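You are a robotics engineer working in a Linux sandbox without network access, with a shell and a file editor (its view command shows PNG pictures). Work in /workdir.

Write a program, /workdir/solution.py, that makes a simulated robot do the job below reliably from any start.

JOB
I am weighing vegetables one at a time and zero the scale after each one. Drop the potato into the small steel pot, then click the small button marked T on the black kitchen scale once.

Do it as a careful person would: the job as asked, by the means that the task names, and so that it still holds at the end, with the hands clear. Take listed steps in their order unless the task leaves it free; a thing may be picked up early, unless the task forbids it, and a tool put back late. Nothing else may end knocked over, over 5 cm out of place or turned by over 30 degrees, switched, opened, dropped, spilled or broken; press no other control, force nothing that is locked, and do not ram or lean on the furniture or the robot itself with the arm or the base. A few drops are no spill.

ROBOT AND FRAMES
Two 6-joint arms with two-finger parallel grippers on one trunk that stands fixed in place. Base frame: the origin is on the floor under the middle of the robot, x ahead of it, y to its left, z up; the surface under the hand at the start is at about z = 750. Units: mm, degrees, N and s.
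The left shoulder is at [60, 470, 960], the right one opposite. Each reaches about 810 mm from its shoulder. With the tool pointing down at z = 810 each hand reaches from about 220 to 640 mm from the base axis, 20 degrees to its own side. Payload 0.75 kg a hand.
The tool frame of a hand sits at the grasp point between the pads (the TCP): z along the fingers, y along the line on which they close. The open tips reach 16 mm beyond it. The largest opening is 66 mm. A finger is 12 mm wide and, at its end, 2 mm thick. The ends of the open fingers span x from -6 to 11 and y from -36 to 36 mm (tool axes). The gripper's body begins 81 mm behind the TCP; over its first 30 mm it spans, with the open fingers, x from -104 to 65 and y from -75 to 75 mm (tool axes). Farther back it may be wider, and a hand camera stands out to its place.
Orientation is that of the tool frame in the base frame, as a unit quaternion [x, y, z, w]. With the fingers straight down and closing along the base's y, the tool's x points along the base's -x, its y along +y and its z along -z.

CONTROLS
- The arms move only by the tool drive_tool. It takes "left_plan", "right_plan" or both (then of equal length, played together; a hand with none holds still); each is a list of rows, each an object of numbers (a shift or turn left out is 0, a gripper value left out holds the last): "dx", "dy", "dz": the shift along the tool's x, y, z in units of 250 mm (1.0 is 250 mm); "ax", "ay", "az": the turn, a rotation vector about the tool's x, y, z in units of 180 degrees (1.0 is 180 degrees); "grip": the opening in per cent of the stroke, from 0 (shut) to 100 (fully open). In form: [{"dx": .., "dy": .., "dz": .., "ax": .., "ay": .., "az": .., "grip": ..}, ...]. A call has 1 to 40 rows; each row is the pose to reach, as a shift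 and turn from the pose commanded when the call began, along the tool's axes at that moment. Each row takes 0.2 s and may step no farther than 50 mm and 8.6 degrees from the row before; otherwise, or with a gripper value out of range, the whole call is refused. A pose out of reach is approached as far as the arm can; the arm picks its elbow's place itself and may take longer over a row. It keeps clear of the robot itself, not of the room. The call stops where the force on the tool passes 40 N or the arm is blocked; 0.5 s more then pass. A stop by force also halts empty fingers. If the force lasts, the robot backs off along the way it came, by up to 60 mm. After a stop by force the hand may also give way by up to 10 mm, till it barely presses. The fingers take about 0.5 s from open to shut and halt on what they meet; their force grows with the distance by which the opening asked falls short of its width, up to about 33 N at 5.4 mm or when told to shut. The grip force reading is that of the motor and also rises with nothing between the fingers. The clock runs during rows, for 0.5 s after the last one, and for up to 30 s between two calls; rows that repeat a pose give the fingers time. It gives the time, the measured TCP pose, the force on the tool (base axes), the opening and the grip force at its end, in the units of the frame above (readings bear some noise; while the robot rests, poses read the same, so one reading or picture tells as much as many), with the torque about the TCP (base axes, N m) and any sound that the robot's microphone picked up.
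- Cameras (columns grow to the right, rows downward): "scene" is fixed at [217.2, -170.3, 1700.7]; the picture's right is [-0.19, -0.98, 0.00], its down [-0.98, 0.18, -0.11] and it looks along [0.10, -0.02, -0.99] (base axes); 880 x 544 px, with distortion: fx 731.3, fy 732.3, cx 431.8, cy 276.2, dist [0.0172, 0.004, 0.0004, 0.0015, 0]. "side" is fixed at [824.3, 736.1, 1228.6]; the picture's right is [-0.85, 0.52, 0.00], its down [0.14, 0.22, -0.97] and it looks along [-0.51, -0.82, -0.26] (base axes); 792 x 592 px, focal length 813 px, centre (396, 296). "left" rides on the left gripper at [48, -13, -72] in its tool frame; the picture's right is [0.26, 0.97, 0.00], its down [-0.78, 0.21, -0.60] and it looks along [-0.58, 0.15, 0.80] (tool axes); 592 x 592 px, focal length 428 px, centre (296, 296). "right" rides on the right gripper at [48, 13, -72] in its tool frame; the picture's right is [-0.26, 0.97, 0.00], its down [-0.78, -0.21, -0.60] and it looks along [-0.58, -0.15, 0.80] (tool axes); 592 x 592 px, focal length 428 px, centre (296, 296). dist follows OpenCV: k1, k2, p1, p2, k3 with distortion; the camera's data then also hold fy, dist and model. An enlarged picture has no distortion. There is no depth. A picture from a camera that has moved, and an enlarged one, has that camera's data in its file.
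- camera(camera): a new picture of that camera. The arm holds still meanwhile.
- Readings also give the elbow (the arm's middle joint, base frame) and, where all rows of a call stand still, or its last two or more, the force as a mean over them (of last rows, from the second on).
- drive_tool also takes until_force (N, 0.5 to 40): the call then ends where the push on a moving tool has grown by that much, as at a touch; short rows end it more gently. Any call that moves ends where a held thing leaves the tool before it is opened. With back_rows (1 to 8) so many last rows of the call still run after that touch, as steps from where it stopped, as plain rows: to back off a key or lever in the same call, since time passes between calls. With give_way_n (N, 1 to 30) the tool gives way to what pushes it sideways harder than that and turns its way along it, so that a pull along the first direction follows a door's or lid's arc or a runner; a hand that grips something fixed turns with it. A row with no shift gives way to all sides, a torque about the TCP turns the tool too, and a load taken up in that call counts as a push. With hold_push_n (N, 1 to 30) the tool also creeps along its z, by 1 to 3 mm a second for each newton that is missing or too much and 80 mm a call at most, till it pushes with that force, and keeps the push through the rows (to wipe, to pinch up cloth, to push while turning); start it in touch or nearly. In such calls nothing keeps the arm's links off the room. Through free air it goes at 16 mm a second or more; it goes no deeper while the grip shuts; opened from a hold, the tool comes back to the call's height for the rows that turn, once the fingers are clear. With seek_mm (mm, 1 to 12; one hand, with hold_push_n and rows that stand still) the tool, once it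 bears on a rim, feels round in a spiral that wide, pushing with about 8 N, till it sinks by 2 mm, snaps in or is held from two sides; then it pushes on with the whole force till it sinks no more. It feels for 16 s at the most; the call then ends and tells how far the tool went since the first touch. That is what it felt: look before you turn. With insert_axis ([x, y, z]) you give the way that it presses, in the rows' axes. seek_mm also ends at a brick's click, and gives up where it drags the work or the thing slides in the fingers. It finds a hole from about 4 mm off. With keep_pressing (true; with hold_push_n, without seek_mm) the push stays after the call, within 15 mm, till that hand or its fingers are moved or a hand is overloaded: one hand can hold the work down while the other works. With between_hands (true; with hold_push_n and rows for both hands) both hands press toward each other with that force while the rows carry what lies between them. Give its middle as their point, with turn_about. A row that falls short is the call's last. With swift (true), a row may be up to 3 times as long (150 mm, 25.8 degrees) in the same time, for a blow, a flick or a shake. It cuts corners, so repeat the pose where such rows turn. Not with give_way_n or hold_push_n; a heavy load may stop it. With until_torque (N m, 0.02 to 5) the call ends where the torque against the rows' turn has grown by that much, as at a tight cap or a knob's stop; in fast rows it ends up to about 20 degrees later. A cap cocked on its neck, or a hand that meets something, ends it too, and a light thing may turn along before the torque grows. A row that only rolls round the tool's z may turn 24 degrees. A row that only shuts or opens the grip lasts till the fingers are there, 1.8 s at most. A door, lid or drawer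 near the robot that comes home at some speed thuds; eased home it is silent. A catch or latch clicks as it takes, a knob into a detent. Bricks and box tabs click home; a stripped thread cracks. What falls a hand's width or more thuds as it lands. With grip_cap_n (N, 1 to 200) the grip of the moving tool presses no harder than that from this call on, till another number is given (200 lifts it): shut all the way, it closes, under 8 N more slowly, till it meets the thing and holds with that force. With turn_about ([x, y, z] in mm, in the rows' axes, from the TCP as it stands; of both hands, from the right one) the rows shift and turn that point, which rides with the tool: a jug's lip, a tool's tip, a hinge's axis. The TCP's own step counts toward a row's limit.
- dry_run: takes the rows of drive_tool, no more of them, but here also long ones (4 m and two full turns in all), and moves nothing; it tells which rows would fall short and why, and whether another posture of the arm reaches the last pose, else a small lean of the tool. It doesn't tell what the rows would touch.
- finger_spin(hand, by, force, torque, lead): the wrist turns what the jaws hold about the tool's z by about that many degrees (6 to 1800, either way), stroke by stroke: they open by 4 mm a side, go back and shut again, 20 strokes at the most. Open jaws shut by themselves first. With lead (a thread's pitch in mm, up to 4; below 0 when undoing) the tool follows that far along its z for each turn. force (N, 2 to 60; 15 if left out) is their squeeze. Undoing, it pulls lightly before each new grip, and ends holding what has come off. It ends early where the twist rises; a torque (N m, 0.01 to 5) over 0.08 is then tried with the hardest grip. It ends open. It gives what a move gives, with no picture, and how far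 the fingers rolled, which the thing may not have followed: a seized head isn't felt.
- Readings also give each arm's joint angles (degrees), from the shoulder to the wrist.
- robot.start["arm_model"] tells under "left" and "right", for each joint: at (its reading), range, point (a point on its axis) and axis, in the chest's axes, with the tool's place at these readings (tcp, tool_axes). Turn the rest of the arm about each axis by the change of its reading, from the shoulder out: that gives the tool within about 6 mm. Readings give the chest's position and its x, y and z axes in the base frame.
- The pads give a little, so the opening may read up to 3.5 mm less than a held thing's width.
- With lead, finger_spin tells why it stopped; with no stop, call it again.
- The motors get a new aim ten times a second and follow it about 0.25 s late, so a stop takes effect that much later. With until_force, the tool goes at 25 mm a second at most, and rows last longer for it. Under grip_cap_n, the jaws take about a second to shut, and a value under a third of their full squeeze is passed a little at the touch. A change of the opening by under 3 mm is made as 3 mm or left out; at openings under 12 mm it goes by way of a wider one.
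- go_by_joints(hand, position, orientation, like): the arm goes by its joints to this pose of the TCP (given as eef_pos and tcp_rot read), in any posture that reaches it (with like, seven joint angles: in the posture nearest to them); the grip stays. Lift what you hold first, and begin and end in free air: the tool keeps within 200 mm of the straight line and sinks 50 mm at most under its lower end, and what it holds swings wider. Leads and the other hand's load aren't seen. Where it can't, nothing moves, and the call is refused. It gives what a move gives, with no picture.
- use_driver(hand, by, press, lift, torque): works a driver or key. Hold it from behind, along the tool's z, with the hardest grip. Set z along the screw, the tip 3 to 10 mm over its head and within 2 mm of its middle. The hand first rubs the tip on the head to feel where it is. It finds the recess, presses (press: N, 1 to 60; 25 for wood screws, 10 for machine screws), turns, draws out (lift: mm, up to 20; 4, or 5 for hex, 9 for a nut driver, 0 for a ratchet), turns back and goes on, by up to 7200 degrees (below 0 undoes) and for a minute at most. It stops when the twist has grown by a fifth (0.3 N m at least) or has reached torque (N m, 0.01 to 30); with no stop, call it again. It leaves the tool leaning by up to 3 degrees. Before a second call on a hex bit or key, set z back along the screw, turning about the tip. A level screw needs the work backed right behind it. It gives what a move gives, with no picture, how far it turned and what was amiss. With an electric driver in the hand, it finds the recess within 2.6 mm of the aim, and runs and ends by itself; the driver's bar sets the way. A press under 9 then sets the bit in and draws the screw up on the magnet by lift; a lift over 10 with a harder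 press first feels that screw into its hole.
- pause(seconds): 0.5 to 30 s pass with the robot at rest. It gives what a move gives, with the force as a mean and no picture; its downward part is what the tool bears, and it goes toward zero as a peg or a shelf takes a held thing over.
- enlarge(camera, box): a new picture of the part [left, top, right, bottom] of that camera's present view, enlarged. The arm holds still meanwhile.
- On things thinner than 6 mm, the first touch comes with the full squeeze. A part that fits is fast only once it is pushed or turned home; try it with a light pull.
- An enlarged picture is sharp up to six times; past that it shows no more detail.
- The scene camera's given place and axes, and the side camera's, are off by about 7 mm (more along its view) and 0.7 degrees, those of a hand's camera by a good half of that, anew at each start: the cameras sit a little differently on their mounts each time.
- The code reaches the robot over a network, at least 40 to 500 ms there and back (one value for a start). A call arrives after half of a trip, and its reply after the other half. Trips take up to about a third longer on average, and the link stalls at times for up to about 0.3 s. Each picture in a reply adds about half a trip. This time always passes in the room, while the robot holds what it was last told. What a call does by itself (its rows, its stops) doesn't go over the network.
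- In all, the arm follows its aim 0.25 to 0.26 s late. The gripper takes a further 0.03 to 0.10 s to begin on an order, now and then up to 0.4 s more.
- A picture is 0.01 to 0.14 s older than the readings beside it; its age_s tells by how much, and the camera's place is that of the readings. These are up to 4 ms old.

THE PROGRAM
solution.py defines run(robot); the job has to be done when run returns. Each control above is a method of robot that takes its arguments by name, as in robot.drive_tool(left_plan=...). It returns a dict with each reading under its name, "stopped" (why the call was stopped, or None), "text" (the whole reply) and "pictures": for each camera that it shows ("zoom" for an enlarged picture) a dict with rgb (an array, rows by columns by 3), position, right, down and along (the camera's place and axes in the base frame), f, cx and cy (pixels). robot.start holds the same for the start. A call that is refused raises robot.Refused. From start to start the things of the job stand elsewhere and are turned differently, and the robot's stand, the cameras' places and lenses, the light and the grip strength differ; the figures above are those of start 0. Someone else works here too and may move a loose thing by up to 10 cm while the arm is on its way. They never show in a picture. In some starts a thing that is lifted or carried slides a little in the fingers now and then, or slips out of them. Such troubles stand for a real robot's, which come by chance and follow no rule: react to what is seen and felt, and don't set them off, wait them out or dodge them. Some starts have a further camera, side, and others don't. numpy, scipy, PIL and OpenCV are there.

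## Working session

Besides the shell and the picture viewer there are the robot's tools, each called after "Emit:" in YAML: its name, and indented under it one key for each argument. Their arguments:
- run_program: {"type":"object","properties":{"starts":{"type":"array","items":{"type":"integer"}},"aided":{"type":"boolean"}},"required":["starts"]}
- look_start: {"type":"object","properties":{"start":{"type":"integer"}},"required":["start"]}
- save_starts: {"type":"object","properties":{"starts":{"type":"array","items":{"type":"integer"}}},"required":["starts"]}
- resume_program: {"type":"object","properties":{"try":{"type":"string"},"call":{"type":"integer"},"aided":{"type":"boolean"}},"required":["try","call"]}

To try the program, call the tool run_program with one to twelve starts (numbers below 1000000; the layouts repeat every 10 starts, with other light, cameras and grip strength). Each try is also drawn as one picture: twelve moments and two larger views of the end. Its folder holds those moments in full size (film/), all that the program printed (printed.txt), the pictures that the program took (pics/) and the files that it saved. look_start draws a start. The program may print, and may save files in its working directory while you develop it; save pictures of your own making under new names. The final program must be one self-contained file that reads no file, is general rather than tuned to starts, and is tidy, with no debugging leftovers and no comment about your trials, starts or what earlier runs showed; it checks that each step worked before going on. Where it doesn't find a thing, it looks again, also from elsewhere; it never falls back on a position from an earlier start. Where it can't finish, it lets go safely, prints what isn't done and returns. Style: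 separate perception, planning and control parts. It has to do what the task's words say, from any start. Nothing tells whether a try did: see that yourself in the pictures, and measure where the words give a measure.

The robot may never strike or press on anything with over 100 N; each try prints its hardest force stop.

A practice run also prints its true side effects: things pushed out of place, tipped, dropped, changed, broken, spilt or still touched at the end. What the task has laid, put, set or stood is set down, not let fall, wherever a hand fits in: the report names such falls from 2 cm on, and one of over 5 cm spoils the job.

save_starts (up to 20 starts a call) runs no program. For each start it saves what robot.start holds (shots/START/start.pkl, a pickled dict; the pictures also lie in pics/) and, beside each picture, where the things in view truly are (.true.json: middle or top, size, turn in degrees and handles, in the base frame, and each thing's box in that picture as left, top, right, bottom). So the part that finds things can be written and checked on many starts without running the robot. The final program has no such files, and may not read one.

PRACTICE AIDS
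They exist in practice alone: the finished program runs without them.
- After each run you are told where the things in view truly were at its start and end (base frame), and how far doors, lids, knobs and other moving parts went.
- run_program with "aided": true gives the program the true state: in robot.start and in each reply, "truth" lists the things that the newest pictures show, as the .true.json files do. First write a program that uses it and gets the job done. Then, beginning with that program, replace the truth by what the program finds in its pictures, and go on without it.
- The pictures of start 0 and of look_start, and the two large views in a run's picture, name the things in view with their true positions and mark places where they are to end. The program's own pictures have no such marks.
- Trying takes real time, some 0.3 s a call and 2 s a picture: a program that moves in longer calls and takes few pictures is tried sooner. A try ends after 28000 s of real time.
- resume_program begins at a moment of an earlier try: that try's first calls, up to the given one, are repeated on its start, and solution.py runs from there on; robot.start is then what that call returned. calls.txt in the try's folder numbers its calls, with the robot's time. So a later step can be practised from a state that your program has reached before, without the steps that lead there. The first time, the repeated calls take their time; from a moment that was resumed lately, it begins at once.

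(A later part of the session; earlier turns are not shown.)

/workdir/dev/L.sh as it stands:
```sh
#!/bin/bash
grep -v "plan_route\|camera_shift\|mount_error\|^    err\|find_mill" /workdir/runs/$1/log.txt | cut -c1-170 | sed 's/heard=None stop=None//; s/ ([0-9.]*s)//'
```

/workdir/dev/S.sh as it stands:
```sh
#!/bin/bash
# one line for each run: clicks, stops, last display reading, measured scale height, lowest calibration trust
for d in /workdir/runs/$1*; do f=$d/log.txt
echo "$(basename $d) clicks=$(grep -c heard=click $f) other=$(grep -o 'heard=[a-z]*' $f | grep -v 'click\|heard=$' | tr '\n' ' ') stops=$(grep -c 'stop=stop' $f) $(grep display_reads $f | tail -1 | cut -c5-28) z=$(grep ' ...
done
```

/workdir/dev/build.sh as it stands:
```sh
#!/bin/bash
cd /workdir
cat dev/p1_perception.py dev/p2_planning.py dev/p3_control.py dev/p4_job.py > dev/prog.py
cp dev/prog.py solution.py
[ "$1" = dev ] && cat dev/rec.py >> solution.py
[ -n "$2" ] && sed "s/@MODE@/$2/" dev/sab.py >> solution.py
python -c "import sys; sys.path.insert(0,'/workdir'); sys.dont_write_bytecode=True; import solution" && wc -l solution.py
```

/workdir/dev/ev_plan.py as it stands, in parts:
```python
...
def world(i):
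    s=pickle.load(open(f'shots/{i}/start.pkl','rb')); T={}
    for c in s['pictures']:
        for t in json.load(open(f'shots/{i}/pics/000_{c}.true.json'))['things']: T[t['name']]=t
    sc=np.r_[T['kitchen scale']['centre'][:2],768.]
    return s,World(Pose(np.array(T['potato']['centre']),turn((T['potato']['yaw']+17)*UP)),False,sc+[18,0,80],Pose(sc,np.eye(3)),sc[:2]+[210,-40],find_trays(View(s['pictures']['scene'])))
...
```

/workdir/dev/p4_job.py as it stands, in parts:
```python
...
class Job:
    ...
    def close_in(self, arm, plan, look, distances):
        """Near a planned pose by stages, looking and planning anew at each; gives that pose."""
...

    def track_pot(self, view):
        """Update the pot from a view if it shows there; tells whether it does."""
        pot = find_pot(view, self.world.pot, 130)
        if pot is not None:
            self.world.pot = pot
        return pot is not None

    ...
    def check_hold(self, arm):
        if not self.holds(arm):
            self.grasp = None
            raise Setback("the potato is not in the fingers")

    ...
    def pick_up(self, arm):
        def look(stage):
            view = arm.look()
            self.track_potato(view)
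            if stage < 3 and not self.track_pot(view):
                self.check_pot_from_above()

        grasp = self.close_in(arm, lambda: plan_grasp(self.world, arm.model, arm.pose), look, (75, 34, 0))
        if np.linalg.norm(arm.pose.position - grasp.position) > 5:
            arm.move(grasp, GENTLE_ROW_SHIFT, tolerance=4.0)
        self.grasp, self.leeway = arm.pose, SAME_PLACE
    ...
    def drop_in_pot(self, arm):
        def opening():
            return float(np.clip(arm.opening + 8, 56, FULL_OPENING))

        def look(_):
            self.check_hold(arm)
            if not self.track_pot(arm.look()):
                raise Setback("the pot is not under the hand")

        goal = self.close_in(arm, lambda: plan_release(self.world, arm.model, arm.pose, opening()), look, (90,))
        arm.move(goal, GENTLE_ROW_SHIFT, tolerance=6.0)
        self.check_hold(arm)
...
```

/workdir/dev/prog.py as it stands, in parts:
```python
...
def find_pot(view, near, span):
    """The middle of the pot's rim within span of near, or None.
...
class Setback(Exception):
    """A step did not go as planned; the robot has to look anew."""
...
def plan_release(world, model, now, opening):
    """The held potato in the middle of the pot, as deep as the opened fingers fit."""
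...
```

Emit:
run_program:
  starts: [52,53,54,55,56,57,58,59,60,61,62,63]

```text
start 52: the program ran to its end; ended at 102 s after 62 calls; force stops 0; side effects: none; picture: runs/017_start52/film.png
truly, at the start (base frame, mm): potato middle [467.0, 41.0, 772.0], turned 88.0 degrees; small steel pot middle [388.0, -110.0, 808.0], turned -90.0 degrees; kitchen scale tare button middle [284.0, -165.0, 769.0], slid to -0.0 (shut 0.0, open 2.0); spice mill crank middle [516.0, -150.0, 909.0], turned to 0.0 degrees (shut 0.0, open 360.0); kitchen scale middle [370.0, -110.0, 759.0], turned -90.0 degrees; box spice mill middle [580.0, -150.0, 816.0], turned 180.0 degrees; steel plate middle [480.0, -390.0, 762.0], turned 102.0 degrees; spice mill drawer middle [580.0, -128.0, 774.0], slid to 0.0 (shut 0.0, open 70.0); steel bowl middle [530.0, -440.0, 773.0], turned 157.0 degrees
truly, at the end (base frame, mm): potato middle [390.0, -112.0, 794.0], turned 87.0 degrees; small steel pot middle [388.0, -110.0, 808.0], turned -90.0 degrees; kitchen scale tare button middle [284.0, -165.0, 769.0], slid to -0.0 (shut 0.0, open 2.0); spice mill crank middle [516.0, -150.0, 909.0], turned to 0.0 degrees (shut 0.0, open 360.0); steel plate middle [480.0, -390.0, 762.0], turned 102.0 degrees; steel bowl middle [530.0, -440.0, 773.0], turned 157.0 degrees; kitchen scale middle [370.0, -110.0, 759.0], turned -90.0 degrees; box spice mill middle [580.0, -150.0, 816.0], turned 180.0 degrees
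truly, parts that move: kitchen scale tare button slides from 0 (shut) to 2 (open) mm: -0 at the start, -0 to -0 on the way, -0 at the end; spice mill crank turns from 0 (shut) to 360 (open) degrees: 0 at the start, 0 to 0 on the way, 0 at the end; spice mill drawer slides from 0 (shut) to 70 (open) mm: 0 at the start, 0 to 0 on the way, 0 at the end
Done: the potato is in the pot and the T button was clicked once.

start 53: the program ran to its end; ended at 139 s after 74 calls; force stops 0; side effects: none; picture: runs/017_start53/film.png
truly, at the start (base frame, mm): potato middle [378.0, 33.0, 772.0], turned 15.0 degrees; small steel pot middle [388.0, -110.0, 808.0], turned -90.0 degrees; kitchen scale tare button middle [284.0, -165.0, 769.0], slid to -0.0 (shut 0.0, open 2.0); spice mill crank middle [516.0, -150.0, 909.0], turned to 0.0 degrees (shut 0.0, open 360.0); kitchen scale middle [370.0, -110.0, 759.0], turned -90.0 degrees; box spice mill middle [580.0, -150.0, 816.0], turned 180.0 degrees; spice mill drawer middle [580.0, -128.0, 774.0], slid to 0.0 (shut 0.0, open 70.0)
truly, at the end (base frame, mm): potato middle [391.0, -113.0, 794.0], turned 22.0 degrees; small steel pot middle [388.0, -110.0, 808.0], turned -90.0 degrees; kitchen scale tare button middle [284.0, -165.0, 769.0], slid to -0.0 (shut 0.0, open 2.0); spice mill crank middle [516.0, -150.0, 909.0], turned to 0.0 degrees (shut 0.0, open 360.0); steel plate middle [480.0, -390.0, 762.0], turned 102.0 degrees; steel bowl middle [530.0, -440.0, 773.0], turned 157.0 degrees; kitchen scale middle [370.0, -110.0, 759.0], turned -90.0 degrees; box spice mill middle [580.0, -150.0, 816.0], turned 180.0 degrees; spice mill drawer middle [580.0, -128.0, 774.0], slid to 0.0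 (shut 0.0, open 70.0)
truly, parts that move: kitchen scale tare button slides from 0 (shut) to 2 (open) mm: -0 at the start, -0 to -0 on the way, -0 at the end; spice mill crank turns from 0 (shut) to 360 (open) degrees: 0 at the start, 0 to 0 on the way, 0 at the end; spice mill drawer slides from 0 (shut) to 70 (open) mm: 0 at the start, 0 to 0 on the way, 0 at the end
Looking again: the potato is off its expected place.
Done: the potato is in the pot and the T button was clicked once.

start 54: the program ran to its end; ended at 104 s after 64 calls; force stops 0; side effects: none; picture: runs/017_start54/film.png
truly, at the start (base frame, mm): potato middle [369.0, 92.0, 772.0], turned -73.0 degrees; small steel pot middle [438.0, -60.0, 808.0], turned -90.0 degrees; kitchen scale tare button middle [334.0, -115.0, 769.0], slid to -0.0 (shut 0.0, open 2.0); spice mill crank middle [566.0, -100.0, 909.0], turned to 0.0 degrees (shut 0.0, open 360.0); kitchen scale middle [420.0, -60.0, 759.0], turned -90.0 degrees; steel plate middle [530.0, -340.0, 762.0], turned 102.0 degrees; box spice mill middle [630.0, -100.0, 816.0], turned 180.0 degrees
truly, at the end (base frame, mm): potato middle [442.0, -62.0, 794.0], turned -68.0 degrees; small steel pot middle [438.0, -60.0, 808.0], turned -90.0 degrees; kitchen scale tare button middle [334.0, -115.0, 769.0], slid to -0.0 (shut 0.0, open 2.0); steel plate middle [530.0, -340.0, 762.0], turned 102.0 degrees; steel bowl middle [580.0, -390.0, 773.0], turned 157.0 degrees; spice mill crank middle [566.0, -100.0, 909.0], turned to 0.0 degrees (shut 0.0, open 360.0); kitchen scale middle [420.0, -60.0, 759.0], turned -90.0 degrees
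truly, parts that move: kitchen scale tare button slides from 0 (shut) to 2 (open) mm: -0 at the start, -0 to -0 on the way, -0 at the end; spice mill crank turns from 0 (shut) to 360 (open) degrees: 0 at the start, 0 to 0 on the way, 0 at the end; spice mill drawer slides from 0 (shut) to 70 (open) mm: 0 at the start, 0 to 0 on the way, 0 at the end
Done: the potato is in the pot and the T button was clicked once.

start 55: the program ran to its end; ended at 103 s after 59 calls; force stops 0; side effects: none; picture: runs/017_start55/film.png
truly, at the start (base frame, mm): potato middle [568.0, -3.0, 772.0], turned 173.0 degrees; small steel pot middle [488.0, -160.0, 808.0], turned -90.0 degrees; kitchen scale tare button middle [384.0, -215.0, 769.0], slid to -0.0 (shut 0.0, open 2.0); spice mill crank middle [616.0, -200.0, 909.0], turned to 0.0 degrees (shut 0.0, open 360.0); kitchen scale middle [470.0, -160.0, 759.0], turned -90.0 degrees; steel plate middle [580.0, -440.0, 762.0], turned 102.0 degrees; box spice mill middle [680.0, -200.0, 816.0], turned 180.0 degrees; steel bowl middle [630.0, -490.0, 773.0], turned 157.0 degrees; spice mill drawer middle [680.0, -178.0, 774.0], slid to 0.0 (shut 0.0, open 70.0)
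truly, at the end (base frame, mm): potato middle [470.0, -150.0, 795.0], turned 84.0 degrees; small steel pot middle [488.0, -160.0, 808.0], turned -90.0 degrees; kitchen scale tare button middle [384.0, -215.0, 769.0], slid to -0.0 (shut 0.0, open 2.0); spice mill crank middle [616.0, -200.0, 909.0], turned to 0.0 degrees (shut 0.0, open 360.0); kitchen scale middle [470.0, -160.0, 759.0], turned -90.0 degrees; steel plate middle [580.0, -440.0, 762.0], turned 102.0 degrees; steel bowl middle [630.0, -490.0, 773.0], turned 157.0 degrees
truly, parts that move: kitchen scale tare button slides from 0 (shut) to 2 (open) mm: -0 at the start, -0 to -0 on the way, -0 at the end; spice mill crank turns from 0 (shut) to 360 (open) degrees: 0 at the start, 0 to 0 on the way, 0 at the end; spice mill drawer slides from 0 (shut) to 70 (open) mm: 0 at the start, 0 to 0 on the way, 0 at the end
Done: the potato is in the pot and the T button was clicked once.

start 56: the program ran to its end; ended at 80 s after 44 calls; force stops 0; side effects: none; picture: runs/017_start56/film.png
truly, at the start (base frame, mm): potato middle [341.0, 42.0, 772.0], turned -93.0 degrees; small steel pot middle [438.0, -110.0, 808.0], turned -90.0 degrees; kitchen scale tare button middle [334.0, -165.0, 769.0], slid to -0.0 (shut 0.0, open 2.0); spice mill crank middle [566.0, -150.0, 909.0], turned to 0.0 degrees (shut 0.0, open 360.0); kitchen scale middle [420.0, -110.0, 759.0], turned -90.0 degrees; box spice mill middle [630.0, -150.0, 816.0], turned 180.0 degrees; spice mill drawer middle [630.0, -128.0, 774.0], slid to 0.0 (shut 0.0, open 70.0)
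truly, at the end (base frame, mm): potato middle [440.0, -113.0, 794.0], turned -96.0 degrees; small steel pot middle [438.0, -110.0, 808.0], turned -90.0 degrees; kitchen scale tare button middle [334.0, -165.0, 769.0], slid to -0.0 (shut 0.0, open 2.0); steel plate middle [530.0, -390.0, 762.0], turned 102.0 degrees; spice mill crank middle [566.0, -150.0, 909.0], turned to 0.0 degrees (shut 0.0, open 360.0); steel bowl middle [580.0, -440.0, 773.0], turned 157.0 degrees; kitchen scale middle [420.0, -110.0, 759.0], turned -90.0 degrees
truly, parts that move: kitchen scale tare button slides from 0 (shut) to 2 (open) mm: -0 at the start, -0 to -0 on the way, -0 at the end; spice mill crank turns from 0 (shut) to 360 (open) degrees: 0 at the start, 0 to 0 on the way, 0 at the end; spice mill drawer slides from 0 (shut) to 70 (open) mm: 0 at the start, 0 to 0 on the way, 0 at the end
Done: the potato is in the pot and the T button was clicked once.

start 57: the program ran to its end; ended at 100 s after 63 calls; force stops 0; side effects: none; picture: runs/017_start57/film.png
truly, at the start (base frame, mm): potato middle [488.0, 56.0, 772.0], turned 8.0 degrees; small steel pot middle [438.0, -110.0, 808.0], turned -90.0 degrees; kitchen scale tare button middle [334.0, -165.0, 769.0], slid to -0.0 (shut 0.0, open 2.0); spice mill crank middle [566.0, -150.0, 909.0], turned to 0.0 degrees (shut 0.0, open 360.0); kitchen scale middle [420.0, -110.0, 759.0], turned -90.0 degrees; box spice mill middle [630.0, -150.0, 816.0], turned 180.0 degrees; spice mill drawer middle [630.0, -128.0, 774.0], slid to 0.0 (shut 0.0, open 70.0); steel plate middle [530.0, -390.0, 762.0], turned 102.0 degrees; steel bowl middle [580.0, -440.0, 773.0], turned 157.0 degrees
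truly, at the end (base frame, mm): potato middle [445.0, -114.0, 794.0], turned 18.0 degrees; small steel pot middle [441.0, -112.0, 808.0], turned -91.0 degrees; kitchen scale tare button middle [334.0, -165.0, 769.0], slid to -0.0 (shut 0.0, open 2.0); steel plate middle [530.0, -390.0, 762.0], turned 102.0 degrees; spice mill crank middle [566.0, -150.0, 909.0], turned to 0.0 degrees (shut 0.0, open 360.0); steel bowl middle [580.0, -440.0, 773.0], turned 157.0 degrees; kitchen scale middle [420.0, -110.0, 759.0], turned -90.0 degrees
truly, parts that move: kitchen scale tare button slides from 0 (shut) to 2 (open) mm: -0 at the start, -0 to -0 on the way, -0 at the end; spice mill crank turns from 0 (shut) to 360 (open) degrees: 0 at the start, 0 to 0 on the way, 0 at the end; spice mill drawer slides from 0 (shut) to 70 (open) mm: 0 at the start, 0 to 0 on the way, 0 at the end
Done: the potato is in the pot and the T button was clicked once.

start 58: the program ran to its end; ended at 116 s after 55 calls; force stops 0; side effects: none; picture: runs/017_start58/film.png
truly, at the start (base frame, mm): potato middle [433.0, -23.0, 772.0], turned 12.0 degrees; small steel pot middle [438.0, -160.0, 808.0], turned -90.0 degrees; kitchen scale tare button middle [334.0, -215.0, 769.0], slid to -0.0 (shut 0.0, open 2.0); spice mill crank middle [566.0, -200.0, 909.0], turned to 0.0 degrees (shut 0.0, open 360.0); kitchen scale middle [420.0, -160.0, 759.0], turned -90.0 degrees; spice mill drawer middle [630.0, -178.0, 774.0], slid to 0.0 (shut 0.0, open 70.0); box spice mill middle [630.0, -200.0, 816.0], turned 180.0 degrees
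truly, at the end (base frame, mm): potato middle [437.0, -176.0, 795.0], turned 12.0 degrees; small steel pot middle [438.0, -160.0, 808.0], turned -90.0 degrees; kitchen scale tare button middle [334.0, -215.0, 769.0], slid to -0.0 (shut 0.0, open 2.0); spice mill crank middle [566.0, -200.0, 909.0], turned to 0.0 degrees (shut 0.0, open 360.0); steel plate middle [530.0, -440.0, 762.0], turned 102.0 degrees; kitchen scale middle [420.0, -160.0, 759.0], turned -90.0 degrees; steel bowl middle [580.0, -490.0, 773.0], turned 157.0 degrees; box spice mill middle [630.0, -200.0, 816.0], turned 180.0 degrees
truly, parts that move: kitchen scale tare button slides from 0 (shut) to 2 (open) mm: -0 at the start, -0 to -0 on the way, -0 at the end; spice mill crank turns from 0 (shut) to 360 (open) degrees: 0 at the start, 0 to 0 on the way, 0 at the end; spice mill drawer slides from 0 (shut) to 70 (open) mm: 0 at the start, 0 to 0 on the way, 0 at the end
Looking again: the potato is off its expected place.
Done: the potato is in the pot and the T button was clicked once.

start 59: the program ran to its end; ended at 82 s after 42 calls; force stops 0; side effects: none; picture: runs/017_start59/film.png
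truly, at the start (base frame, mm): potato middle [298.0, 37.0, 772.0], turned -69.0 degrees; small steel pot middle [438.0, -110.0, 808.0], turned -90.0 degrees; kitchen scale tare button middle [334.0, -165.0, 769.0], slid to -0.0 (shut 0.0, open 2.0); kitchen scale middle [420.0, -110.0, 759.0], turned -90.0 degrees; spice mill crank middle [566.0, -150.0, 909.0], turned to 0.0 degrees (shut 0.0, open 360.0); spice mill drawer middle [630.0, -128.0, 774.0], slid to 0.0 (shut 0.0, open 70.0); box spice mill middle [630.0, -150.0, 816.0], turned 180.0 degrees
truly, at the end (base frame, mm): potato middle [440.0, -108.0, 794.0], turned -78.0 degrees; small steel pot middle [438.0, -110.0, 808.0], turned -90.0 degrees; kitchen scale tare button middle [334.0, -165.0, 769.0], slid to -0.0 (shut 0.0, open 2.0); steel plate middle [530.0, -390.0, 762.0], turned 102.0 degrees; spice mill crank middle [566.0, -150.0, 909.0], turned to 0.0 degrees (shut 0.0, open 360.0); steel bowl middle [580.0, -440.0, 773.0], turned 157.0 degrees; kitchen scale middle [420.0, -110.0, 759.0], turned -90.0 degrees
truly, parts that move: kitchen scale tare button slides from 0 (shut) to 2 (open) mm: -0 at the start, -0 to -0 on the way, -0 at the end; spice mill crank turns from 0 (shut) to 360 (open) degrees: 0 at the start, 0 to 0 on the way, 0 at the end; spice mill drawer slides from 0 (shut) to 70 (open) mm: 0 at the start, 0 to 0 on the way, 0 at the end
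Done: the potato is in the pot and the T button was clicked once.

start 60: the program ran to its end; ended at 69 s after 44 calls; force stops 0; side effects: none; picture: runs/017_start60/film.png
truly, at the start (base frame, mm): potato middle [404.0, -23.0, 772.0], turned -169.0 degrees; small steel pot middle [438.0, -160.0, 808.0], turned -90.0 degrees; kitchen scale tare button middle [334.0, -215.0, 769.0], slid to -0.0 (shut 0.0, open 2.0); spice mill crank middle [566.0, -200.0, 909.0], turned to 0.0 degrees (shut 0.0, open 360.0); kitchen scale middle [420.0, -160.0, 759.0], turned -90.0 degrees; steel plate middle [530.0, -440.0, 762.0], turned 102.0 degrees; steel bowl middle [580.0, -490.0, 773.0], turned 157.0 degrees; box spice mill middle [630.0, -200.0, 816.0], turned 180.0 degrees; spice mill drawer middle [630.0, -178.0, 774.0], slid to 0.0 (shut 0.0, open 70.0)
truly, at the end (base frame, mm): potato middle [447.0, -172.0, 795.0], turned -146.0 degrees; small steel pot middle [438.0, -160.0, 808.0], turned -90.0 degrees; kitchen scale tare button middle [334.0, -215.0, 769.0], slid to -0.0 (shut 0.0, open 2.0); spice mill crank middle [566.0, -200.0, 909.0], turned to 0.0 degrees (shut 0.0, open 360.0); steel plate middle [530.0, -440.0, 762.0], turned 102.0 degrees; kitchen scale middle [420.0, -160.0, 759.0], turned -90.0 degrees; steel bowl middle [580.0, -490.0, 773.0], turned 157.0 degrees; box spice mill middle [630.0, -200.0, 816.0], turned 180.0 degrees
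truly, parts that move: kitchen scale tare button slides from 0 (shut) to 2 (open) mm: -0 at the start, -0 to -0 on the way, -0 at the end; spice mill crank turns from 0 (shut) to 360 (open) degrees: 0 at the start, 0 to 0 on the way, 0 at the end; spice mill drawer slides from 0 (shut) to 70 (open) mm: 0 at the start, 0 to 0 on the way, 0 at the end
Done: the potato is in the pot and the T button was clicked once.

start 61: the program ran to its end; ended at 64 s after 42 calls; force stops 0; side effects: none; picture: runs/017_start61/film.png
truly, at the start (base frame, mm): potato middle [278.0, 43.0, 772.0], turned 5.0 degrees; small steel pot middle [388.0, -110.0, 808.0], turned -90.0 degrees; kitchen scale tare button middle [284.0, -165.0, 769.0], slid to -0.0 (shut 0.0, open 2.0); spice mill crank middle [516.0, -150.0, 909.0], turned to 0.0 degrees (shut 0.0, open 360.0); kitchen scale middle [370.0, -110.0, 759.0], turned -90.0 degrees; box spice mill middle [580.0, -150.0, 816.0], turned 180.0 degrees; spice mill drawer middle [580.0, -128.0, 774.0], slid to 0.0 (shut 0.0, open 70.0); steel plate middle [480.0, -390.0, 762.0], turned 102.0 degrees; steel bowl middle [530.0, -440.0, 773.0], turned 157.0 degrees
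truly, at the end (base frame, mm): potato middle [383.0, -111.0, 794.0], turned 14.0 degrees; small steel pot middle [388.0, -110.0, 808.0], turned -90.0 degrees; kitchen scale tare button middle [284.0, -165.0, 769.0], slid to -0.0 (shut 0.0, open 2.0); spice mill crank middle [516.0, -150.0, 909.0], turned to 0.0 degrees (shut 0.0, open 360.0); steel plate middle [480.0, -390.0, 762.0], turned 102.0 degrees; steel bowl middle [530.0, -440.0, 773.0], turned 157.0 degrees; kitchen scale middle [370.0, -110.0, 759.0], turned -90.0 degrees; box spice mill middle [580.0, -150.0, 816.0], turned 180.0 degrees; spice mill drawer middle [580.0, -128.0, 774.0], slid to 0.0 (shut 0.0, open 70.0)
truly, parts that move: kitchen scale tare button slides from 0 (shut) to 2 (open) mm: -0 at the start, -0 to -0 on the way, -0 at the end; spice mill crank turns from 0 (shut) to 360 (open) degrees: 0 at the start, 0 to 0 on the way, 0 at the end; spice mill drawer slides from 0 (shut) to 70 (open) mm: 0 at the start, 0 to 0 on the way, 0 at the end
Done: the potato is in the pot and the T button was clicked once.

start 62: the program ran to its end; ended at 133 s after 66 calls; force stops 0; side effects: none; picture: runs/017_start62/film.png
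truly, at the start (base frame, mm): potato middle [467.0, 41.0, 772.0], turned 88.0 degrees; small steel pot middle [388.0, -110.0, 808.0], turned -90.0 degrees; kitchen scale tare button middle [284.0, -165.0, 769.0], slid to -0.0 (shut 0.0, open 2.0); spice mill crank middle [516.0, -150.0, 909.0], turned to 0.0 degrees (shut 0.0, open 360.0); kitchen scale middle [370.0, -110.0, 759.0], turned -90.0 degrees; box spice mill middle [580.0, -150.0, 816.0], turned 180.0 degrees; steel plate middle [480.0, -390.0, 762.0], turned 102.0 degrees; spice mill drawer middle [580.0, -128.0, 774.0], slid to 0.0 (shut 0.0, open 70.0); steel bowl middle [530.0, -440.0, 773.0], turned 157.0 degrees
truly, at the end (base frame, mm): potato middle [390.0, -111.0, 794.0], turned 94.0 degrees; small steel pot middle [388.0, -110.0, 808.0], turned -90.0 degrees; kitchen scale tare button middle [284.0, -165.0, 769.0], slid to -0.0 (shut 0.0, open 2.0); spice mill crank middle [516.0, -150.0, 909.0], turned to 0.0 degrees (shut 0.0, open 360.0); steel plate middle [480.0, -390.0, 762.0], turned 102.0 degrees; steel bowl middle [530.0, -440.0, 773.0], turned 157.0 degrees; kitchen scale middle [370.0, -110.0, 759.0], turned -90.0 degrees; box spice mill middle [580.0, -150.0, 816.0], turned 180.0 degrees
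truly, parts that move: kitchen scale tare button slides from 0 (shut) to 2 (open) mm: -0 at the start, -0 to -0 on the way, -0 at the end; spice mill crank turns from 0 (shut) to 360 (open) degrees: 0 at the start, 0 to 0 on the way, 0 at the end; spice mill drawer slides from 0 (shut) to 70 (open) mm: 0 at the start, 0 to 0 on the way, 0 at the end
Done: the potato is in the pot and the T button was clicked once.

start 63: the program ran to its end; ended at 72 s after 42 calls; force stops 0; side effects: none; picture: runs/017_start63/film.png
truly, at the start (base frame, mm): potato middle [378.0, 33.0, 772.0], turned 15.0 degrees; small steel pot middle [388.0, -110.0, 808.0], turned -90.0 degrees; kitchen scale tare button middle [284.0, -165.0, 769.0], slid to -0.0 (shut 0.0, open 2.0); spice mill crank middle [516.0, -150.0, 909.0], turned to 0.0 degrees (shut 0.0, open 360.0); kitchen scale middle [370.0, -110.0, 759.0], turned -90.0 degrees; steel plate middle [480.0, -390.0, 762.0], turned 102.0 degrees; box spice mill middle [580.0, -150.0, 816.0], turned 180.0 degrees; steel bowl middle [530.0, -440.0, 773.0], turned 157.0 degrees; spice mill drawer middle [580.0, -128.0, 774.0], slid to 0.0 (shut 0.0, open 70.0)
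truly, at the end (base frame, mm): potato middle [379.0, -125.0, 794.0], turned 33.0 degrees; small steel pot middle [388.0, -110.0, 808.0], turned -90.0 degrees; kitchen scale tare button middle [284.0, -165.0, 769.0], slid to -0.0 (shut 0.0, open 2.0); spice mill crank middle [516.0, -150.0, 909.0], turned to 0.0 degrees (shut 0.0, open 360.0); steel plate middle [480.0, -390.0, 762.0], turned 102.0 degrees; steel bowl middle [530.0, -440.0, 773.0], turned 157.0 degrees; kitchen scale middle [370.0, -110.0, 759.0], turned -90.0 degrees; box spice mill middle [580.0, -150.0, 816.0], turned 180.0 degrees; spice mill drawer middle [580.0, -128.0, 774.0], slid to 0.0 (shut 0.0, open 70.0)
truly, parts that move: kitchen scale tare button slides from 0 (shut) to 2 (open) mm: -0 at the start, -0 to -0 on the way, -0 at the end; spice mill crank turns from 0 (shut) to 360 (open) degrees: 0 at the start, 0 to 0 on the way, 0 at the end; spice mill drawer slides from 0 (shut) to 70 (open) mm: 0 at the start, 0 to 0 on the way, 0 at the end
Done: the potato is in the pot and the T button was clicked once.
```

```bash
cd /workdir; dev/S.sh 017; tail -3 solution.py | cut -c1-100; wc -l solution.py
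```

```text
017_start52 clicks=1 other= stops=0 display_reads_zero: True z=769 769 768 770  trust=1.0 looks=24
017_start53 clicks=1 other= stops=0 display_reads_zero: True z=765 765 765 765  trust=0.98 looks=27
017_start54 clicks=1 other= stops=0 display_reads_zero: True z=768 769 769 770  trust=0.94 looks=24
017_start55 clicks=1 other= stops=0 display_reads_zero: True z=769 768 767 768  trust=0.92 looks=23
017_start56 clicks=1 other= stops=0 display_reads_zero: True z=765 765 766 764  trust=0.97 looks=16
017_start57 clicks=1 other= stops=0 display_reads_zero: True z=765 764 765 765  trust=0.98 looks=25
017_start58 clicks=1 other= stops=0 display_reads_zero: True z=770 767 766 769  trust=0.98 looks=19
017_start59 clicks=1 other= stops=0 display_reads_zero: True z=766 767 767 767  trust=1.0 looks=17
017_start60 clicks=1 other= stops=0 display_reads_zero: True z=767 766 768 765 765  trust=1.0 looks=16
017_start61 clicks=1 other= stops=0 display_reads_zero: True z=763 765 766 766 767  trust=0.98 looks=17
017_start62 clicks=1 other= stops=0 display_reads_zero: True z=768 769 768 768 769  trust=0.92 looks=24
017_start63 clicks=1 other= stops=0 display_reads_zero: True z=766 766 766 766  trust=1.0 looks=16
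    finally:
        _pk.dump(r.log, open("rec.pkl", "wb")); open("log.txt", "w").write(buf.getvalue())
        print("\n".join(l[:150] for l in buf.getvalue().splitlines() if not l.startswith(" ") or "st
1544 solution.py
```

```bash
cd /workdir; cp dev/p4_job.py dev/p4_before_close_look.txt; python - <<'E'
p='dev/p4_job.py'; s=open(p).read()
s=s.replace('''    def track_pot(self, view):
        """Update the pot from a view if it shows there; tells whether it does."""
        pot = find_pot(view, self.world.pot, 130)
''','''    def track_pot(self, view, span=130):
        """Update the pot from a view if it shows there; tells whether it does."""
        pot = find_pot(view, self.world.pot, span)
''')
s=s.replace('''        def look(_):
            self.check_hold(arm)
            if not self.track_pot(arm.look()):
                raise Setback("the pot is not under the hand")

        goal = self.close_in(arm, lambda: plan_release(self.world, arm.model, arm.pose, opening()), look, (90,))
''','''        def look(stage):
            self.check_hold(arm)
            if stage == 2:
                self.track_pot(arm.look(), span=15)
            elif not self.track_pot(arm.look()):
                raise Setback("the pot is not under the hand")

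        goal = self.close_in(arm, lambda: plan_release(self.world, arm.model, arm.pose, opening()), look, (90, 52))
''')
open(p,'w').write(s)
E
dev/build.sh dev
```

```text
1546 solution.py
```

Emit:
run_program:
  starts: [57,29,63,60]

```text
start 57: the program ran to its end; ended at 106 s after 68 calls; force stops 0; side effects: none; picture: runs/018_start57/film.png
truly, at the start (base frame, mm): potato middle [488.0, 56.0, 772.0], turned 8.0 degrees; small steel pot middle [438.0, -110.0, 808.0], turned -90.0 degrees; kitchen scale tare button middle [334.0, -165.0, 769.0], slid to -0.0 (shut 0.0, open 2.0); spice mill crank middle [566.0, -150.0, 909.0], turned to 0.0 degrees (shut 0.0, open 360.0); kitchen scale middle [420.0, -110.0, 759.0], turned -90.0 degrees; box spice mill middle [630.0, -150.0, 816.0], turned 180.0 degrees; spice mill drawer middle [630.0, -128.0, 774.0], slid to 0.0 (shut 0.0, open 70.0); steel plate middle [530.0, -390.0, 762.0], turned 102.0 degrees; steel bowl middle [580.0, -440.0, 773.0], turned 157.0 degrees
truly, at the end (base frame, mm): potato middle [450.0, -114.0, 794.0], turned 20.0 degrees; small steel pot middle [441.0, -112.0, 808.0], turned -91.0 degrees; kitchen scale tare button middle [334.0, -165.0, 769.0], slid to -0.0 (shut 0.0, open 2.0); spice mill crank middle [566.0, -150.0, 909.0], turned to 0.0 degrees (shut 0.0, open 360.0); steel plate middle [530.0, -390.0, 762.0], turned 102.0 degrees; steel bowl middle [580.0, -440.0, 773.0], turned 157.0 degrees; kitchen scale middle [420.0, -110.0, 759.0], turned -90.0 degrees
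truly, parts that move: kitchen scale tare button slides from 0 (shut) to 2 (open) mm: -0 at the start, -0 to -0 on the way, -0 at the end; spice mill crank turns from 0 (shut) to 360 (open) degrees: 0 at the start, 0 to 0 on the way, 0 at the end; spice mill drawer slides from 0 (shut) to 70 (open) mm: 0 at the start, 0 to 0 on the way, 0 at the end
Done: the potato is in the pot and the T button was clicked once.

start 29: the program ran to its end; ended at 70 s after 43 calls; force stops 0; side effects: none; picture: runs/018_start29/film.png
truly, at the start (base frame, mm): potato middle [298.0, 37.0, 772.0], turned -68.0 degrees; small steel pot middle [438.0, -110.0, 808.0], turned -90.0 degrees; kitchen scale tare button middle [334.0, -165.0, 769.0], slid to -0.0 (shut 0.0, open 2.0); spice mill crank middle [566.0, -150.0, 909.0], turned to 0.0 degrees (shut 0.0, open 360.0); kitchen scale middle [420.0, -110.0, 759.0], turned -90.0 degrees; steel plate middle [530.0, -390.0, 762.0], turned 102.0 degrees; box spice mill middle [630.0, -150.0, 816.0], turned 180.0 degrees; spice mill drawer middle [630.0, -128.0, 774.0], slid to 0.0 (shut 0.0, open 70.0); steel bowl middle [580.0, -440.0, 773.0], turned 157.0 degrees
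truly, at the end (base frame, mm): potato middle [439.0, -111.0, 794.0], turned -82.0 degrees; small steel pot middle [438.0, -110.0, 808.0], turned -90.0 degrees; kitchen scale tare button middle [334.0, -165.0, 769.0], slid to -0.0 (shut 0.0, open 2.0); steel plate middle [530.0, -390.0, 762.0], turned 102.0 degrees; spice mill crank middle [566.0, -150.0, 909.0], turned to 0.0 degrees (shut 0.0, open 360.0); steel bowl middle [580.0, -440.0, 773.0], turned 157.0 degrees; kitchen scale middle [420.0, -110.0, 759.0], turned -90.0 degrees
truly, parts that move: kitchen scale tare button slides from 0 (shut) to 2 (open) mm: -0 at the start, -0 to -0 on the way, -0 at the end; spice mill crank turns from 0 (shut) to 360 (open) degrees: 0 at the start, 0 to 0 on the way, 0 at the end; spice mill drawer slides from 0 (shut) to 70 (open) mm: 0 at the start, 0 to 0 on the way, 0 at the end
Done: the potato is in the pot and the T button was clicked once.

start 63: the program ran to its end; ended at 69 s after 43 calls; force stops 0; side effects: none; picture: runs/018_start63/film.png
truly, at the start (base frame, mm): potato middle [378.0, 33.0, 772.0], turned 15.0 degrees; small steel pot middle [388.0, -110.0, 808.0], turned -90.0 degrees; kitchen scale tare button middle [284.0, -165.0, 769.0], slid to -0.0 (shut 0.0, open 2.0); spice mill crank middle [516.0, -150.0, 909.0], turned to 0.0 degrees (shut 0.0, open 360.0); kitchen scale middle [370.0, -110.0, 759.0], turned -90.0 degrees; steel plate middle [480.0, -390.0, 762.0], turned 102.0 degrees; box spice mill middle [580.0, -150.0, 816.0], turned 180.0 degrees; steel bowl middle [530.0, -440.0, 773.0], turned 157.0 degrees; spice mill drawer middle [580.0, -128.0, 774.0], slid to 0.0 (shut 0.0, open 70.0)
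truly, at the end (base frame, mm): potato middle [384.0, -140.0, 795.0], turned 26.0 degrees; small steel pot middle [388.0, -110.0, 808.0], turned -90.0 degrees; kitchen scale tare button middle [284.0, -165.0, 769.0], slid to -0.0 (shut 0.0, open 2.0); spice mill crank middle [516.0, -150.0, 909.0], turned to 0.0 degrees (shut 0.0, open 360.0); steel plate middle [480.0, -390.0, 762.0], turned 102.0 degrees; steel bowl middle [530.0, -440.0, 773.0], turned 157.0 degrees; kitchen scale middle [370.0, -110.0, 759.0], turned -90.0 degrees; box spice mill middle [580.0, -150.0, 816.0], turned 180.0 degrees; spice mill drawer middle [580.0, -128.0, 774.0], slid to 0.0 (shut 0.0, open 70.0)
truly, parts that move: kitchen scale tare button slides from 0 (shut) to 2 (open) mm: -0 at the start, -0 to -0 on the way, -0 at the end; spice mill crank turns from 0 (shut) to 360 (open) degrees: 0 at the start, 0 to 0 on the way, 0 at the end; spice mill drawer slides from 0 (shut) to 70 (open) mm: 0 at the start, 0 to 0 on the way, 0 at the end
Done: the potato is in the pot and the T button was clicked once.

start 60: the program ran to its end; ended at 70 s after 47 calls; force stops 0; side effects: none; picture: runs/018_start60/film.png
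truly, at the start (base frame, mm): potato middle [404.0, -23.0, 772.0], turned -169.0 degrees; small steel pot middle [438.0, -160.0, 808.0], turned -90.0 degrees; kitchen scale tare button middle [334.0, -215.0, 769.0], slid to -0.0 (shut 0.0, open 2.0); spice mill crank middle [566.0, -200.0, 909.0], turned to 0.0 degrees (shut 0.0, open 360.0); kitchen scale middle [420.0, -160.0, 759.0], turned -90.0 degrees; steel plate middle [530.0, -440.0, 762.0], turned 102.0 degrees; steel bowl middle [580.0, -490.0, 773.0], turned 157.0 degrees; box spice mill middle [630.0, -200.0, 816.0], turned 180.0 degrees; spice mill drawer middle [630.0, -178.0, 774.0], slid to 0.0 (shut 0.0, open 70.0)
truly, at the end (base frame, mm): potato middle [437.0, -182.0, 795.0], turned -157.0 degrees; small steel pot middle [438.0, -160.0, 808.0], turned -90.0 degrees; kitchen scale tare button middle [334.0, -215.0, 769.0], slid to -0.0 (shut 0.0, open 2.0); spice mill crank middle [566.0, -200.0, 909.0], turned to 0.0 degrees (shut 0.0, open 360.0); steel plate middle [530.0, -440.0, 762.0], turned 102.0 degrees; kitchen scale middle [420.0, -160.0, 759.0], turned -90.0 degrees; steel bowl middle [580.0, -490.0, 773.0], turned 157.0 degrees; box spice mill middle [630.0, -200.0, 816.0], turned 180.0 degrees
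truly, parts that move: kitchen scale tare button slides from 0 (shut) to 2 (open) mm: -0 at the start, -0 to -0 on the way, -0 at the end; spice mill crank turns from 0 (shut) to 360 (open) degrees: 0 at the start, 0 to 0 on the way, 0 at the end; spice mill drawer slides from 0 (shut) to 70 (open) mm: 0 at the start, 0 to 0 on the way, 0 at the end
Done: the potato is in the pot and the T button was clicked once.
```

```bash
cd /workdir; for s in 57 29 63 60; do echo == $s; dev/L.sh 018_start$s | awk '/plan_release/{f=1} /shows_potato_in_pot: True/{if(f)exit} f' | grep -v "^    plan_rel" | cut -c1-110; done; dev/L.sh 018_start57 | grep -A1 camera | awk '/right/' | tail -9 | head -5
```

```text
== 57
  [40] t=67.8 right rows=10 pos=[439.0, -102.8, 933.6] F=[1.7, 3.2, -5.8] open=48.0 
  [41] camera {'camera': 'right'}
    find_pot: [ 448.3 -113.1  846.5]
  [42] t=69.4 right rows=3 pos=[449.3, -110.8, 939.4] F=[-19.7, -17.0, -5.4] open=48.0 
  [43] camera {'camera': 'right'}
    find_pot: [ 448.5 -114.1  844.8]
  [44] t=71.2 right rows=4 pos=[451.9, -111.5, 914.5] F=[2.2, 2.8, 5.0] open=48.0 
  [45] camera {'camera': 'right'}
    find_pot: [ 447.3 -113.3  844.3]
  [46] t=73.1 right rows=5 pos=[450.9, -110.1, 876.4] F=[4.6, 3.5, 4.2] open=48.0 
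  [47] camera {'camera': 'right'}
    find_pot: [ 447.8 -112.5  842.3]
  [48] t=75.4 right rows=7 pos=[450.3, -109.5, 822.2] F=[3.7, 2.1, 5.0] open=48.0 
  [49] t=76.8 right rows=3 pos=[450.0, -109.3, 821.8] F=[-5.0, -5.0, 3.1] open=56.0 
  [50] t=79.2 right rows=9 pos=[448.7, -110.6, 927.6] F=[-1.1, -0.2, -9.0] open=56.0 
  [51] t=80.6 right rows=3 pos=[449.2, -109.7, 930.9] F=[2.3, 1.4, -6.4] open=66.0 
  [52] camera {'camera': 'right'}
    find_pot: [ 449.6 -114.5  844.8]
== 29
  [17] t=28.8 right rows=10 pos=[434.1, -114.8, 930.0] F=[19.4, 19.6, 1.6] open=49.5 
  [18] camera {'camera': 'right'}
    find_pot: [ 440.4 -113.7  847.4]
  [19] t=31.4 right rows=5 pos=[441.7, -116.0, 937.7] F=[-20.0, -16.9, -5.8] open=49.5 
  [20] camera {'camera': 'right'}
    find_pot: [ 439.9 -113.1  848. ]
  [21] t=33.2 right rows=3 pos=[441.9, -117.2, 918.1] F=[5.6, 3.7, 5.8] open=49.5 
  [22] camera {'camera': 'right'}
    find_pot: [ 440.5 -114.1  847.7]
  [23] t=35.2 right rows=5 pos=[442.2, -116.8, 879.7] F=[3.5, 3.3, 4.8] open=49.5 
  [24] camera {'camera': 'right'}
    find_pot: [ 439.3 -111.4  849.2]
  [25] t=37.5 right rows=7 pos=[442.5, -115.1, 828.7] F=[4.7, 3.5, 4.6] open=49.5 
  [26] t=39.4 right rows=3 pos=[442.2, -114.8, 828.4] F=[3.3, 3.5, 0.8] open=57.5 
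  [27] t=41.6 right rows=8 pos=[441.6, -116.3, 930.0] F=[-2.3, -1.7, -8.7] open=57.5 
  [28] t=43.0 right rows=3 pos=[442.1, -116.3, 931.2] F=[4.1, 4.0, -4.4] open=66.0 
  [29] camera {'camera': 'right'}
    find_pot: [ 440.  -114.2  848.4]
== 63
  [19] t=32.9 right rows=7 pos=[391.5, -108.5, 931.4] F=[16.2, 18.3, 0.3] open=55.0 
  [20] camera {'camera': 'right'}
    find_pot: [ 390.2 -120.7  847.8]
  [21] t=34.9 right rows=3 pos=[392.2, -117.3, 919.4] F=[14.2, 16.2, 0.0] open=55.0 
  [22] camera {'camera': 'right'}
    find_pot: [ 390.4 -120.3  847.1]
  [23] t=37.1 right rows=6 pos=[393.0, -116.8, 881.4] F=[3.3, 3.2, 5.0] open=55.0 
  [24] camera {'camera': 'right'}
    find_pot: [ 389.2 -119.4  848.3]
  [25] t=39.5 right rows=7 pos=[391.7, -115.9, 828.4] F=[3.6, 2.3, 5.4] open=55.0 
  [26] t=41.0 right rows=3 pos=[391.4, -115.9, 827.5] F=[-1.0, -2.6, 3.1] open=63.0 
  [27] t=43.4 right rows=9 pos=[390.6, -117.0, 931.4] F=[-0.9, -1.3, -8.5] open=63.0 
  [28] t=44.6 right rows=3 pos=[390.7, -116.5, 933.9] F=[6.3, 6.7, -4.4] open=65.9 
  [29] camera {'camera': 'right'}
    find_pot: [ 390.4 -121.   847.4]
== 60
  [19] t=32.9 right rows=8 pos=[427.3, -167.4, 933.7] F=[16.7, 14.2, -1.1] open=49.1 
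  [20] camera {'camera': 'right'}
    find_pot: [ 436.  -160.5  847. ]
  [21] t=34.5 right rows=3 pos=[438.4, -158.1, 938.0] F=[-16.0, -14.4, -5.6] open=49.1 
  [22] camera {'camera': 'right'}
    find_pot: [ 435.2 -159.2  846.9]
  [23] t=36.4 right rows=4 pos=[438.6, -156.9, 917.5] F=[3.0, 1.8, 6.4] open=49.1 
  [24] camera {'camera': 'right'}
    find_pot: [ 435.5 -159.7  846.4]
  [25] t=38.2 right rows=5 pos=[439.0, -157.4, 875.6] F=[3.6, 3.8, 4.5] open=49.1 
  [26] camera {'camera': 'right'}
    find_pot: [ 435.2 -161.8  847.5]
  [27] t=40.3 right rows=6 pos=[439.3, -160.9, 830.6] F=[2.2, 1.7, 4.4] open=49.1 
  [28] t=41.7 right rows=3 pos=[439.3, -161.2, 830.1] F=[-4.3, -2.9, 4.7] open=57.2 
  [29] t=43.9 right rows=8 pos=[438.3, -161.5, 929.3] F=[0.5, -0.7, -8.3] open=57.1 
  [30] t=45.3 right rows=3 pos=[438.6, -161.2, 931.4] F=[2.0, -0.6, -7.4] open=66.0 
  [31] camera {'camera': 'right'}
    find_pot: [ 435.7 -159.2  846.9]
  [41] camera {'camera': 'right'}
  [43] camera {'camera': 'right'}
  [45] camera {'camera': 'right'}
  [47] camera {'camera': 'right'}
  [52] camera {'camera': 'right'}
```

```bash
cd /workdir; for r in 018_start57 016_start47 009_start37 009_start29; do echo == $r; dev/L.sh $r | grep -A1 "camera {'camera': 'scene'}" | grep -v "^--" | paste - - | sed "s/camera {'camera': 'scene'}//" | cut -c1-70 | grep -v None; dev/L.sh $r | grep "open=4\|open=5\|click" | sed -n '1p;$p' | cut -c1-80; done; ls runs/018_start57/film; dev/L.sh 018_start57 | sed -n 1,200p | awk '/\[2[0-9]\]|\[3[0-9]\]/,/\[40\]/' | cut -c1-110 | head -60
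```

```text
== 018_start57
  [3] 	    find_pot: [ 445.1 -105.6  849.1]
  [6] 	    find_pot: [ 445.1 -105.6  849.2]
  [9] 	    find_pot: [ 445.  -105.6  849.4]
  [12] 	    find_pot: [ 445.1 -105.6  849.1]
  [23] 	    find_pot: [ 445.1 -105.6  849.2]
  [27] 	    find_pot: [ 445.9 -105.7  848.5]
  [31] 	    find_pot: [ 445.7 -105.6  848.6]
  [34] 	    find_pot: [ 445.3 -105.6  849. ]
  [61] 	    find_pot: [ 448.6 -107.1  848.4]
  [15] t=21.8 left rows=3 pos=[491.2, 59.5, 772.3] F=[-21.7, 21.3, 2.7] open=49.
Done: the potato is in the pot and the T button was clicked once.
== 016_start47
  [21] t=37.4 left rows=3 pos=[492.5, 59.0, 774.3] F=[11.2, -10.7, 5.9] open=49.
Done: the potato is in the pot and the T button was clicked once.
== 009_start37
  [3] 	    find_pot: [ 437.7 -115.4  852.2]
  [6] 	    find_pot: [ 437.7 -115.4  852.1]
  [9] 	    find_pot: [ 437.7 -115.4  852.2]
  [12] 	    find_pot: [ 437.7 -115.4  852.1]
  [24] 	    find_pot: [ 437.7 -115.4  852.3]
  [28] 	    find_pot: [ 438.7 -115.6  850.8]
  [32] 	    find_pot: [ 438.2 -115.5  851.6]
  [35] 	    find_pot: [ 437.8 -115.4  852.2]
  [61] 	    find_pot: [ 441.3 -116.4  848.1]
  [64] 	    find_pot: [ 441.2 -116.5  848.6]
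  [67] 	    find_pot: [ 440.8 -116.9  850.6]
  [15] t=21.0 left rows=3 pos=[492.6, 60.3, 774.5] F=[-14.6, 13.8, 3.4] open=50.
Done: the potato is in the pot and the T button was clicked once.
== 009_start29
  [3] 	    find_pot: [ 433.8 -102.2  849.8]
  [10] 	    find_pot: [ 433.8 -102.1  849.8]
  [29] 	    find_pot: [ 438.3 -102.9  850.3]
  [37] 	    find_pot: [ 438.6 -102.8  849.3]
  [13] t=20.2 right rows=3 pos=[304.2, 35.3, 772.7] F=[-11.2, -22.7, 4.2] open=4
Done: the potato is in the pot and the T button was clicked once.
00_0s.png
01_7s.png
02_15s.png
03_25s.png
04_38s.png
05_47s.png
06_57s.png
07_69s.png
08_81s.png
09_92s.png
10_98s.png
11_106s.png
  [20] t=35.0 left rows=3 pos=[290.6, 34.0, 773.6] F=[-5.6, 9.2, 3.5] open=65.6 
  [21] t=38.0 left rows=12 pos=[276.3, 38.4, 933.0] F=[0.6, 1.9, -8.6] open=65.6 
  [22] t=41.9 left rows=16 pos=[331.3, 381.5, 1050.5] F=[-0.8, -0.8, -9.1] open=65.6 
  [23] camera {'camera': 'scene'}
    find_pot: [ 445.1 -105.6  849.2]
    find_scale_case: [ 429.9 -105.8  767.2] yaw 0.2
    shows_potato_in_pot: False
    find_potato: [289.9  37.7 772. ] yaw 35.7
    plan_grasp: [293.   39.9 774. ] yaw 36 lean 0 roll 0 cost 1.2
    plan_grasp: [293.   39.9 774. ] yaw 36 lean 0 roll 0 cost 0.0
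    plan_grasp: [293.   39.9 774. ] yaw 36 lean 0 roll 0 cost 0.0
  [24] t=47.2 right rows=19 pos=[294.0, 36.3, 925.2] F=[-13.3, -29.7, -6.0] open=66.0 
  [25] t=48.5 right rows=3 pos=[293.6, 39.8, 929.1] F=[-1.7, -5.0, -8.1] open=66.0 
  [26] camera {'camera': 'right'}
    find_potato: [294.9  34.  771.9] yaw 38.0
    find_pot: None
  [27] camera {'camera': 'scene'}
    find_pot: [ 445.9 -105.7  848.5]
    plan_grasp: [297.9  36.3 773.9] yaw 38 lean 0 roll 0 cost 0.0
  [28] t=52.2 right rows=10 pos=[295.7, 38.3, 852.7] F=[2.1, 5.6, 4.3] open=66.0 
  [29] t=53.4 right rows=3 pos=[297.8, 36.3, 848.7] F=[-2.9, -6.7, 3.2] open=66.0 
  [30] camera {'camera': 'right'}
    find_potato: [288.2  35.3 771.9] yaw 40.1
    find_pot: None
  [31] camera {'camera': 'scene'}
    find_pot: [ 445.7 -105.6  848.6]
    plan_grasp: [291.1  37.7 773.9] yaw 40 lean 0 roll 0 cost 0.1
  [32] t=56.0 right rows=6 pos=[292.3, 37.6, 808.6] F=[2.7, 4.9, 5.4] open=66.0 
  [33] camera {'camera': 'right'}
    find_potato: [284.4  37.1 771.6] yaw 42.4
    find_pot: None
  [34] camera {'camera': 'scene'}
    find_pot: [ 445.3 -105.6  849. ]
    plan_grasp: [287.2  39.6 773.6] yaw 42 lean 0 roll 0 cost 0.2
  [35] t=58.5 right rows=5 pos=[285.1, 38.7, 772.5] F=[-2.5, -5.7, 5.3] open=66.0 
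  [36] camera {'camera': 'right'}
    find_potato: [280.9  38.8 770.9] yaw 45.6
    plan_grasp: [283.7  41.4 772.9] yaw 42 lean 0 roll 0 cost 0.0
  [37] t=60.8 right rows=3 pos=[285.2, 39.3, 770.8] F=[-1.1, -5.4, 5.6] open=49.0 
  [38] t=63.8 right rows=12 pos=[286.8, 40.5, 922.7] F=[-4.5, -7.5, -9.3] open=49.0 
  [39] t=65.0 right rows=3 pos=[286.6, 39.9, 929.8] F=[-1.7, -0.7, -10.3] open=49.0 
    plan_release: [ 439.3 -101.9  828. ] yaw 43 lean 0 roll 0 cost 1.5
  [40] t=67.8 right rows=10 pos=[439.0, -102.8, 933.6] F=[1.7, 3.2, -5.8] open=48.0 
```

```bash
cd /workdir; sed -n '46,56p' runs/018_start57/calls.txt | cut -c1-100; printf 'def run(robot):\n    robot.pause(seconds=0.5)\n' > solution.py
```

```text
46 73.1 s drive_tool
47 73.2 s camera
48 75.4 s drive_tool
49 76.8 s drive_tool
50 79.2 s drive_tool
51 80.6 s drive_tool
52 80.7 s camera
53 83.3 s drive_tool
54 83.4 s camera
55 86.5 s drive_tool
56 86.6 s camera
```

Emit:
resume_program:
  try: "018_start57"
  call: 48

```text
start 57: the program ran to its end; ended at 77 s after 1 calls; force stops 0; side effects: potato is still touched; potato does not stay where it was left; picture: runs/019_start57/film.png
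truly, at the start (base frame, mm): potato middle [488.0, 56.0, 772.0], turned 8.0 degrees; small steel pot middle [438.0, -110.0, 808.0], turned -90.0 degrees; kitchen scale tare button middle [334.0, -165.0, 769.0], slid to -0.0 (shut 0.0, open 2.0); spice mill crank middle [566.0, -150.0, 909.0], turned to 0.0 degrees (shut 0.0, open 360.0); kitchen scale middle [420.0, -110.0, 759.0], turned -90.0 degrees; box spice mill middle [630.0, -150.0, 816.0], turned 180.0 degrees; spice mill drawer middle [630.0, -128.0, 774.0], slid to 0.0 (shut 0.0, open 70.0); steel plate middle [530.0, -390.0, 762.0], turned 102.0 degrees; steel bowl middle [580.0, -440.0, 773.0], turned 157.0 degrees
truly, at the end (base frame, mm): potato middle [448.0, -114.0, 823.0], turned 19.0 degrees; small steel pot middle [438.0, -110.0, 808.0], turned -90.0 degrees; kitchen scale tare button middle [334.0, -165.0, 769.0], slid to -0.0 (shut 0.0, open 2.0); kitchen scale middle [420.0, -110.0, 759.0], turned -90.0 degrees; spice mill crank middle [566.0, -150.0, 909.0], turned to 0.0 degrees (shut 0.0, open 360.0); box spice mill middle [630.0, -150.0, 816.0], turned 180.0 degrees; spice mill drawer middle [630.0, -128.0, 774.0], slid to 0.0 (shut 0.0, open 70.0); steel plate middle [530.0, -390.0, 762.0], turned 102.0 degrees; jar lid middle [790.0, -210.0, 811.0], turned -99.0 degrees; steel bowl middle [580.0, -440.0, 773.0], turned 157.0 degrees; plastic jar middle [790.0, -210.0, 783.0], turned -99.0 degrees; orange middle [790.0, 55.0, 789.0], turned 180.0 degrees; orange middle [790.0, 165.0, 789.0], turned -100.0 degrees; fruit basket middle [830.0, 110.0, 780.0], turned -90.0 degrees
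truly, parts that move: kitchen scale tare button slides from 0 (shut) to 2 (open) mm: -0 at the start, -0 to -0 on the way, -0 at the end; spice mill crank turns from 0 (shut) to 360 (open) degrees: 0 at the start, 0 to 0 on the way, 0 at the end; spice mill drawer slides from 0 (shut) to 70 (open) mm: 0 at the start, 0 to 0 on the way, 0 at the end
```

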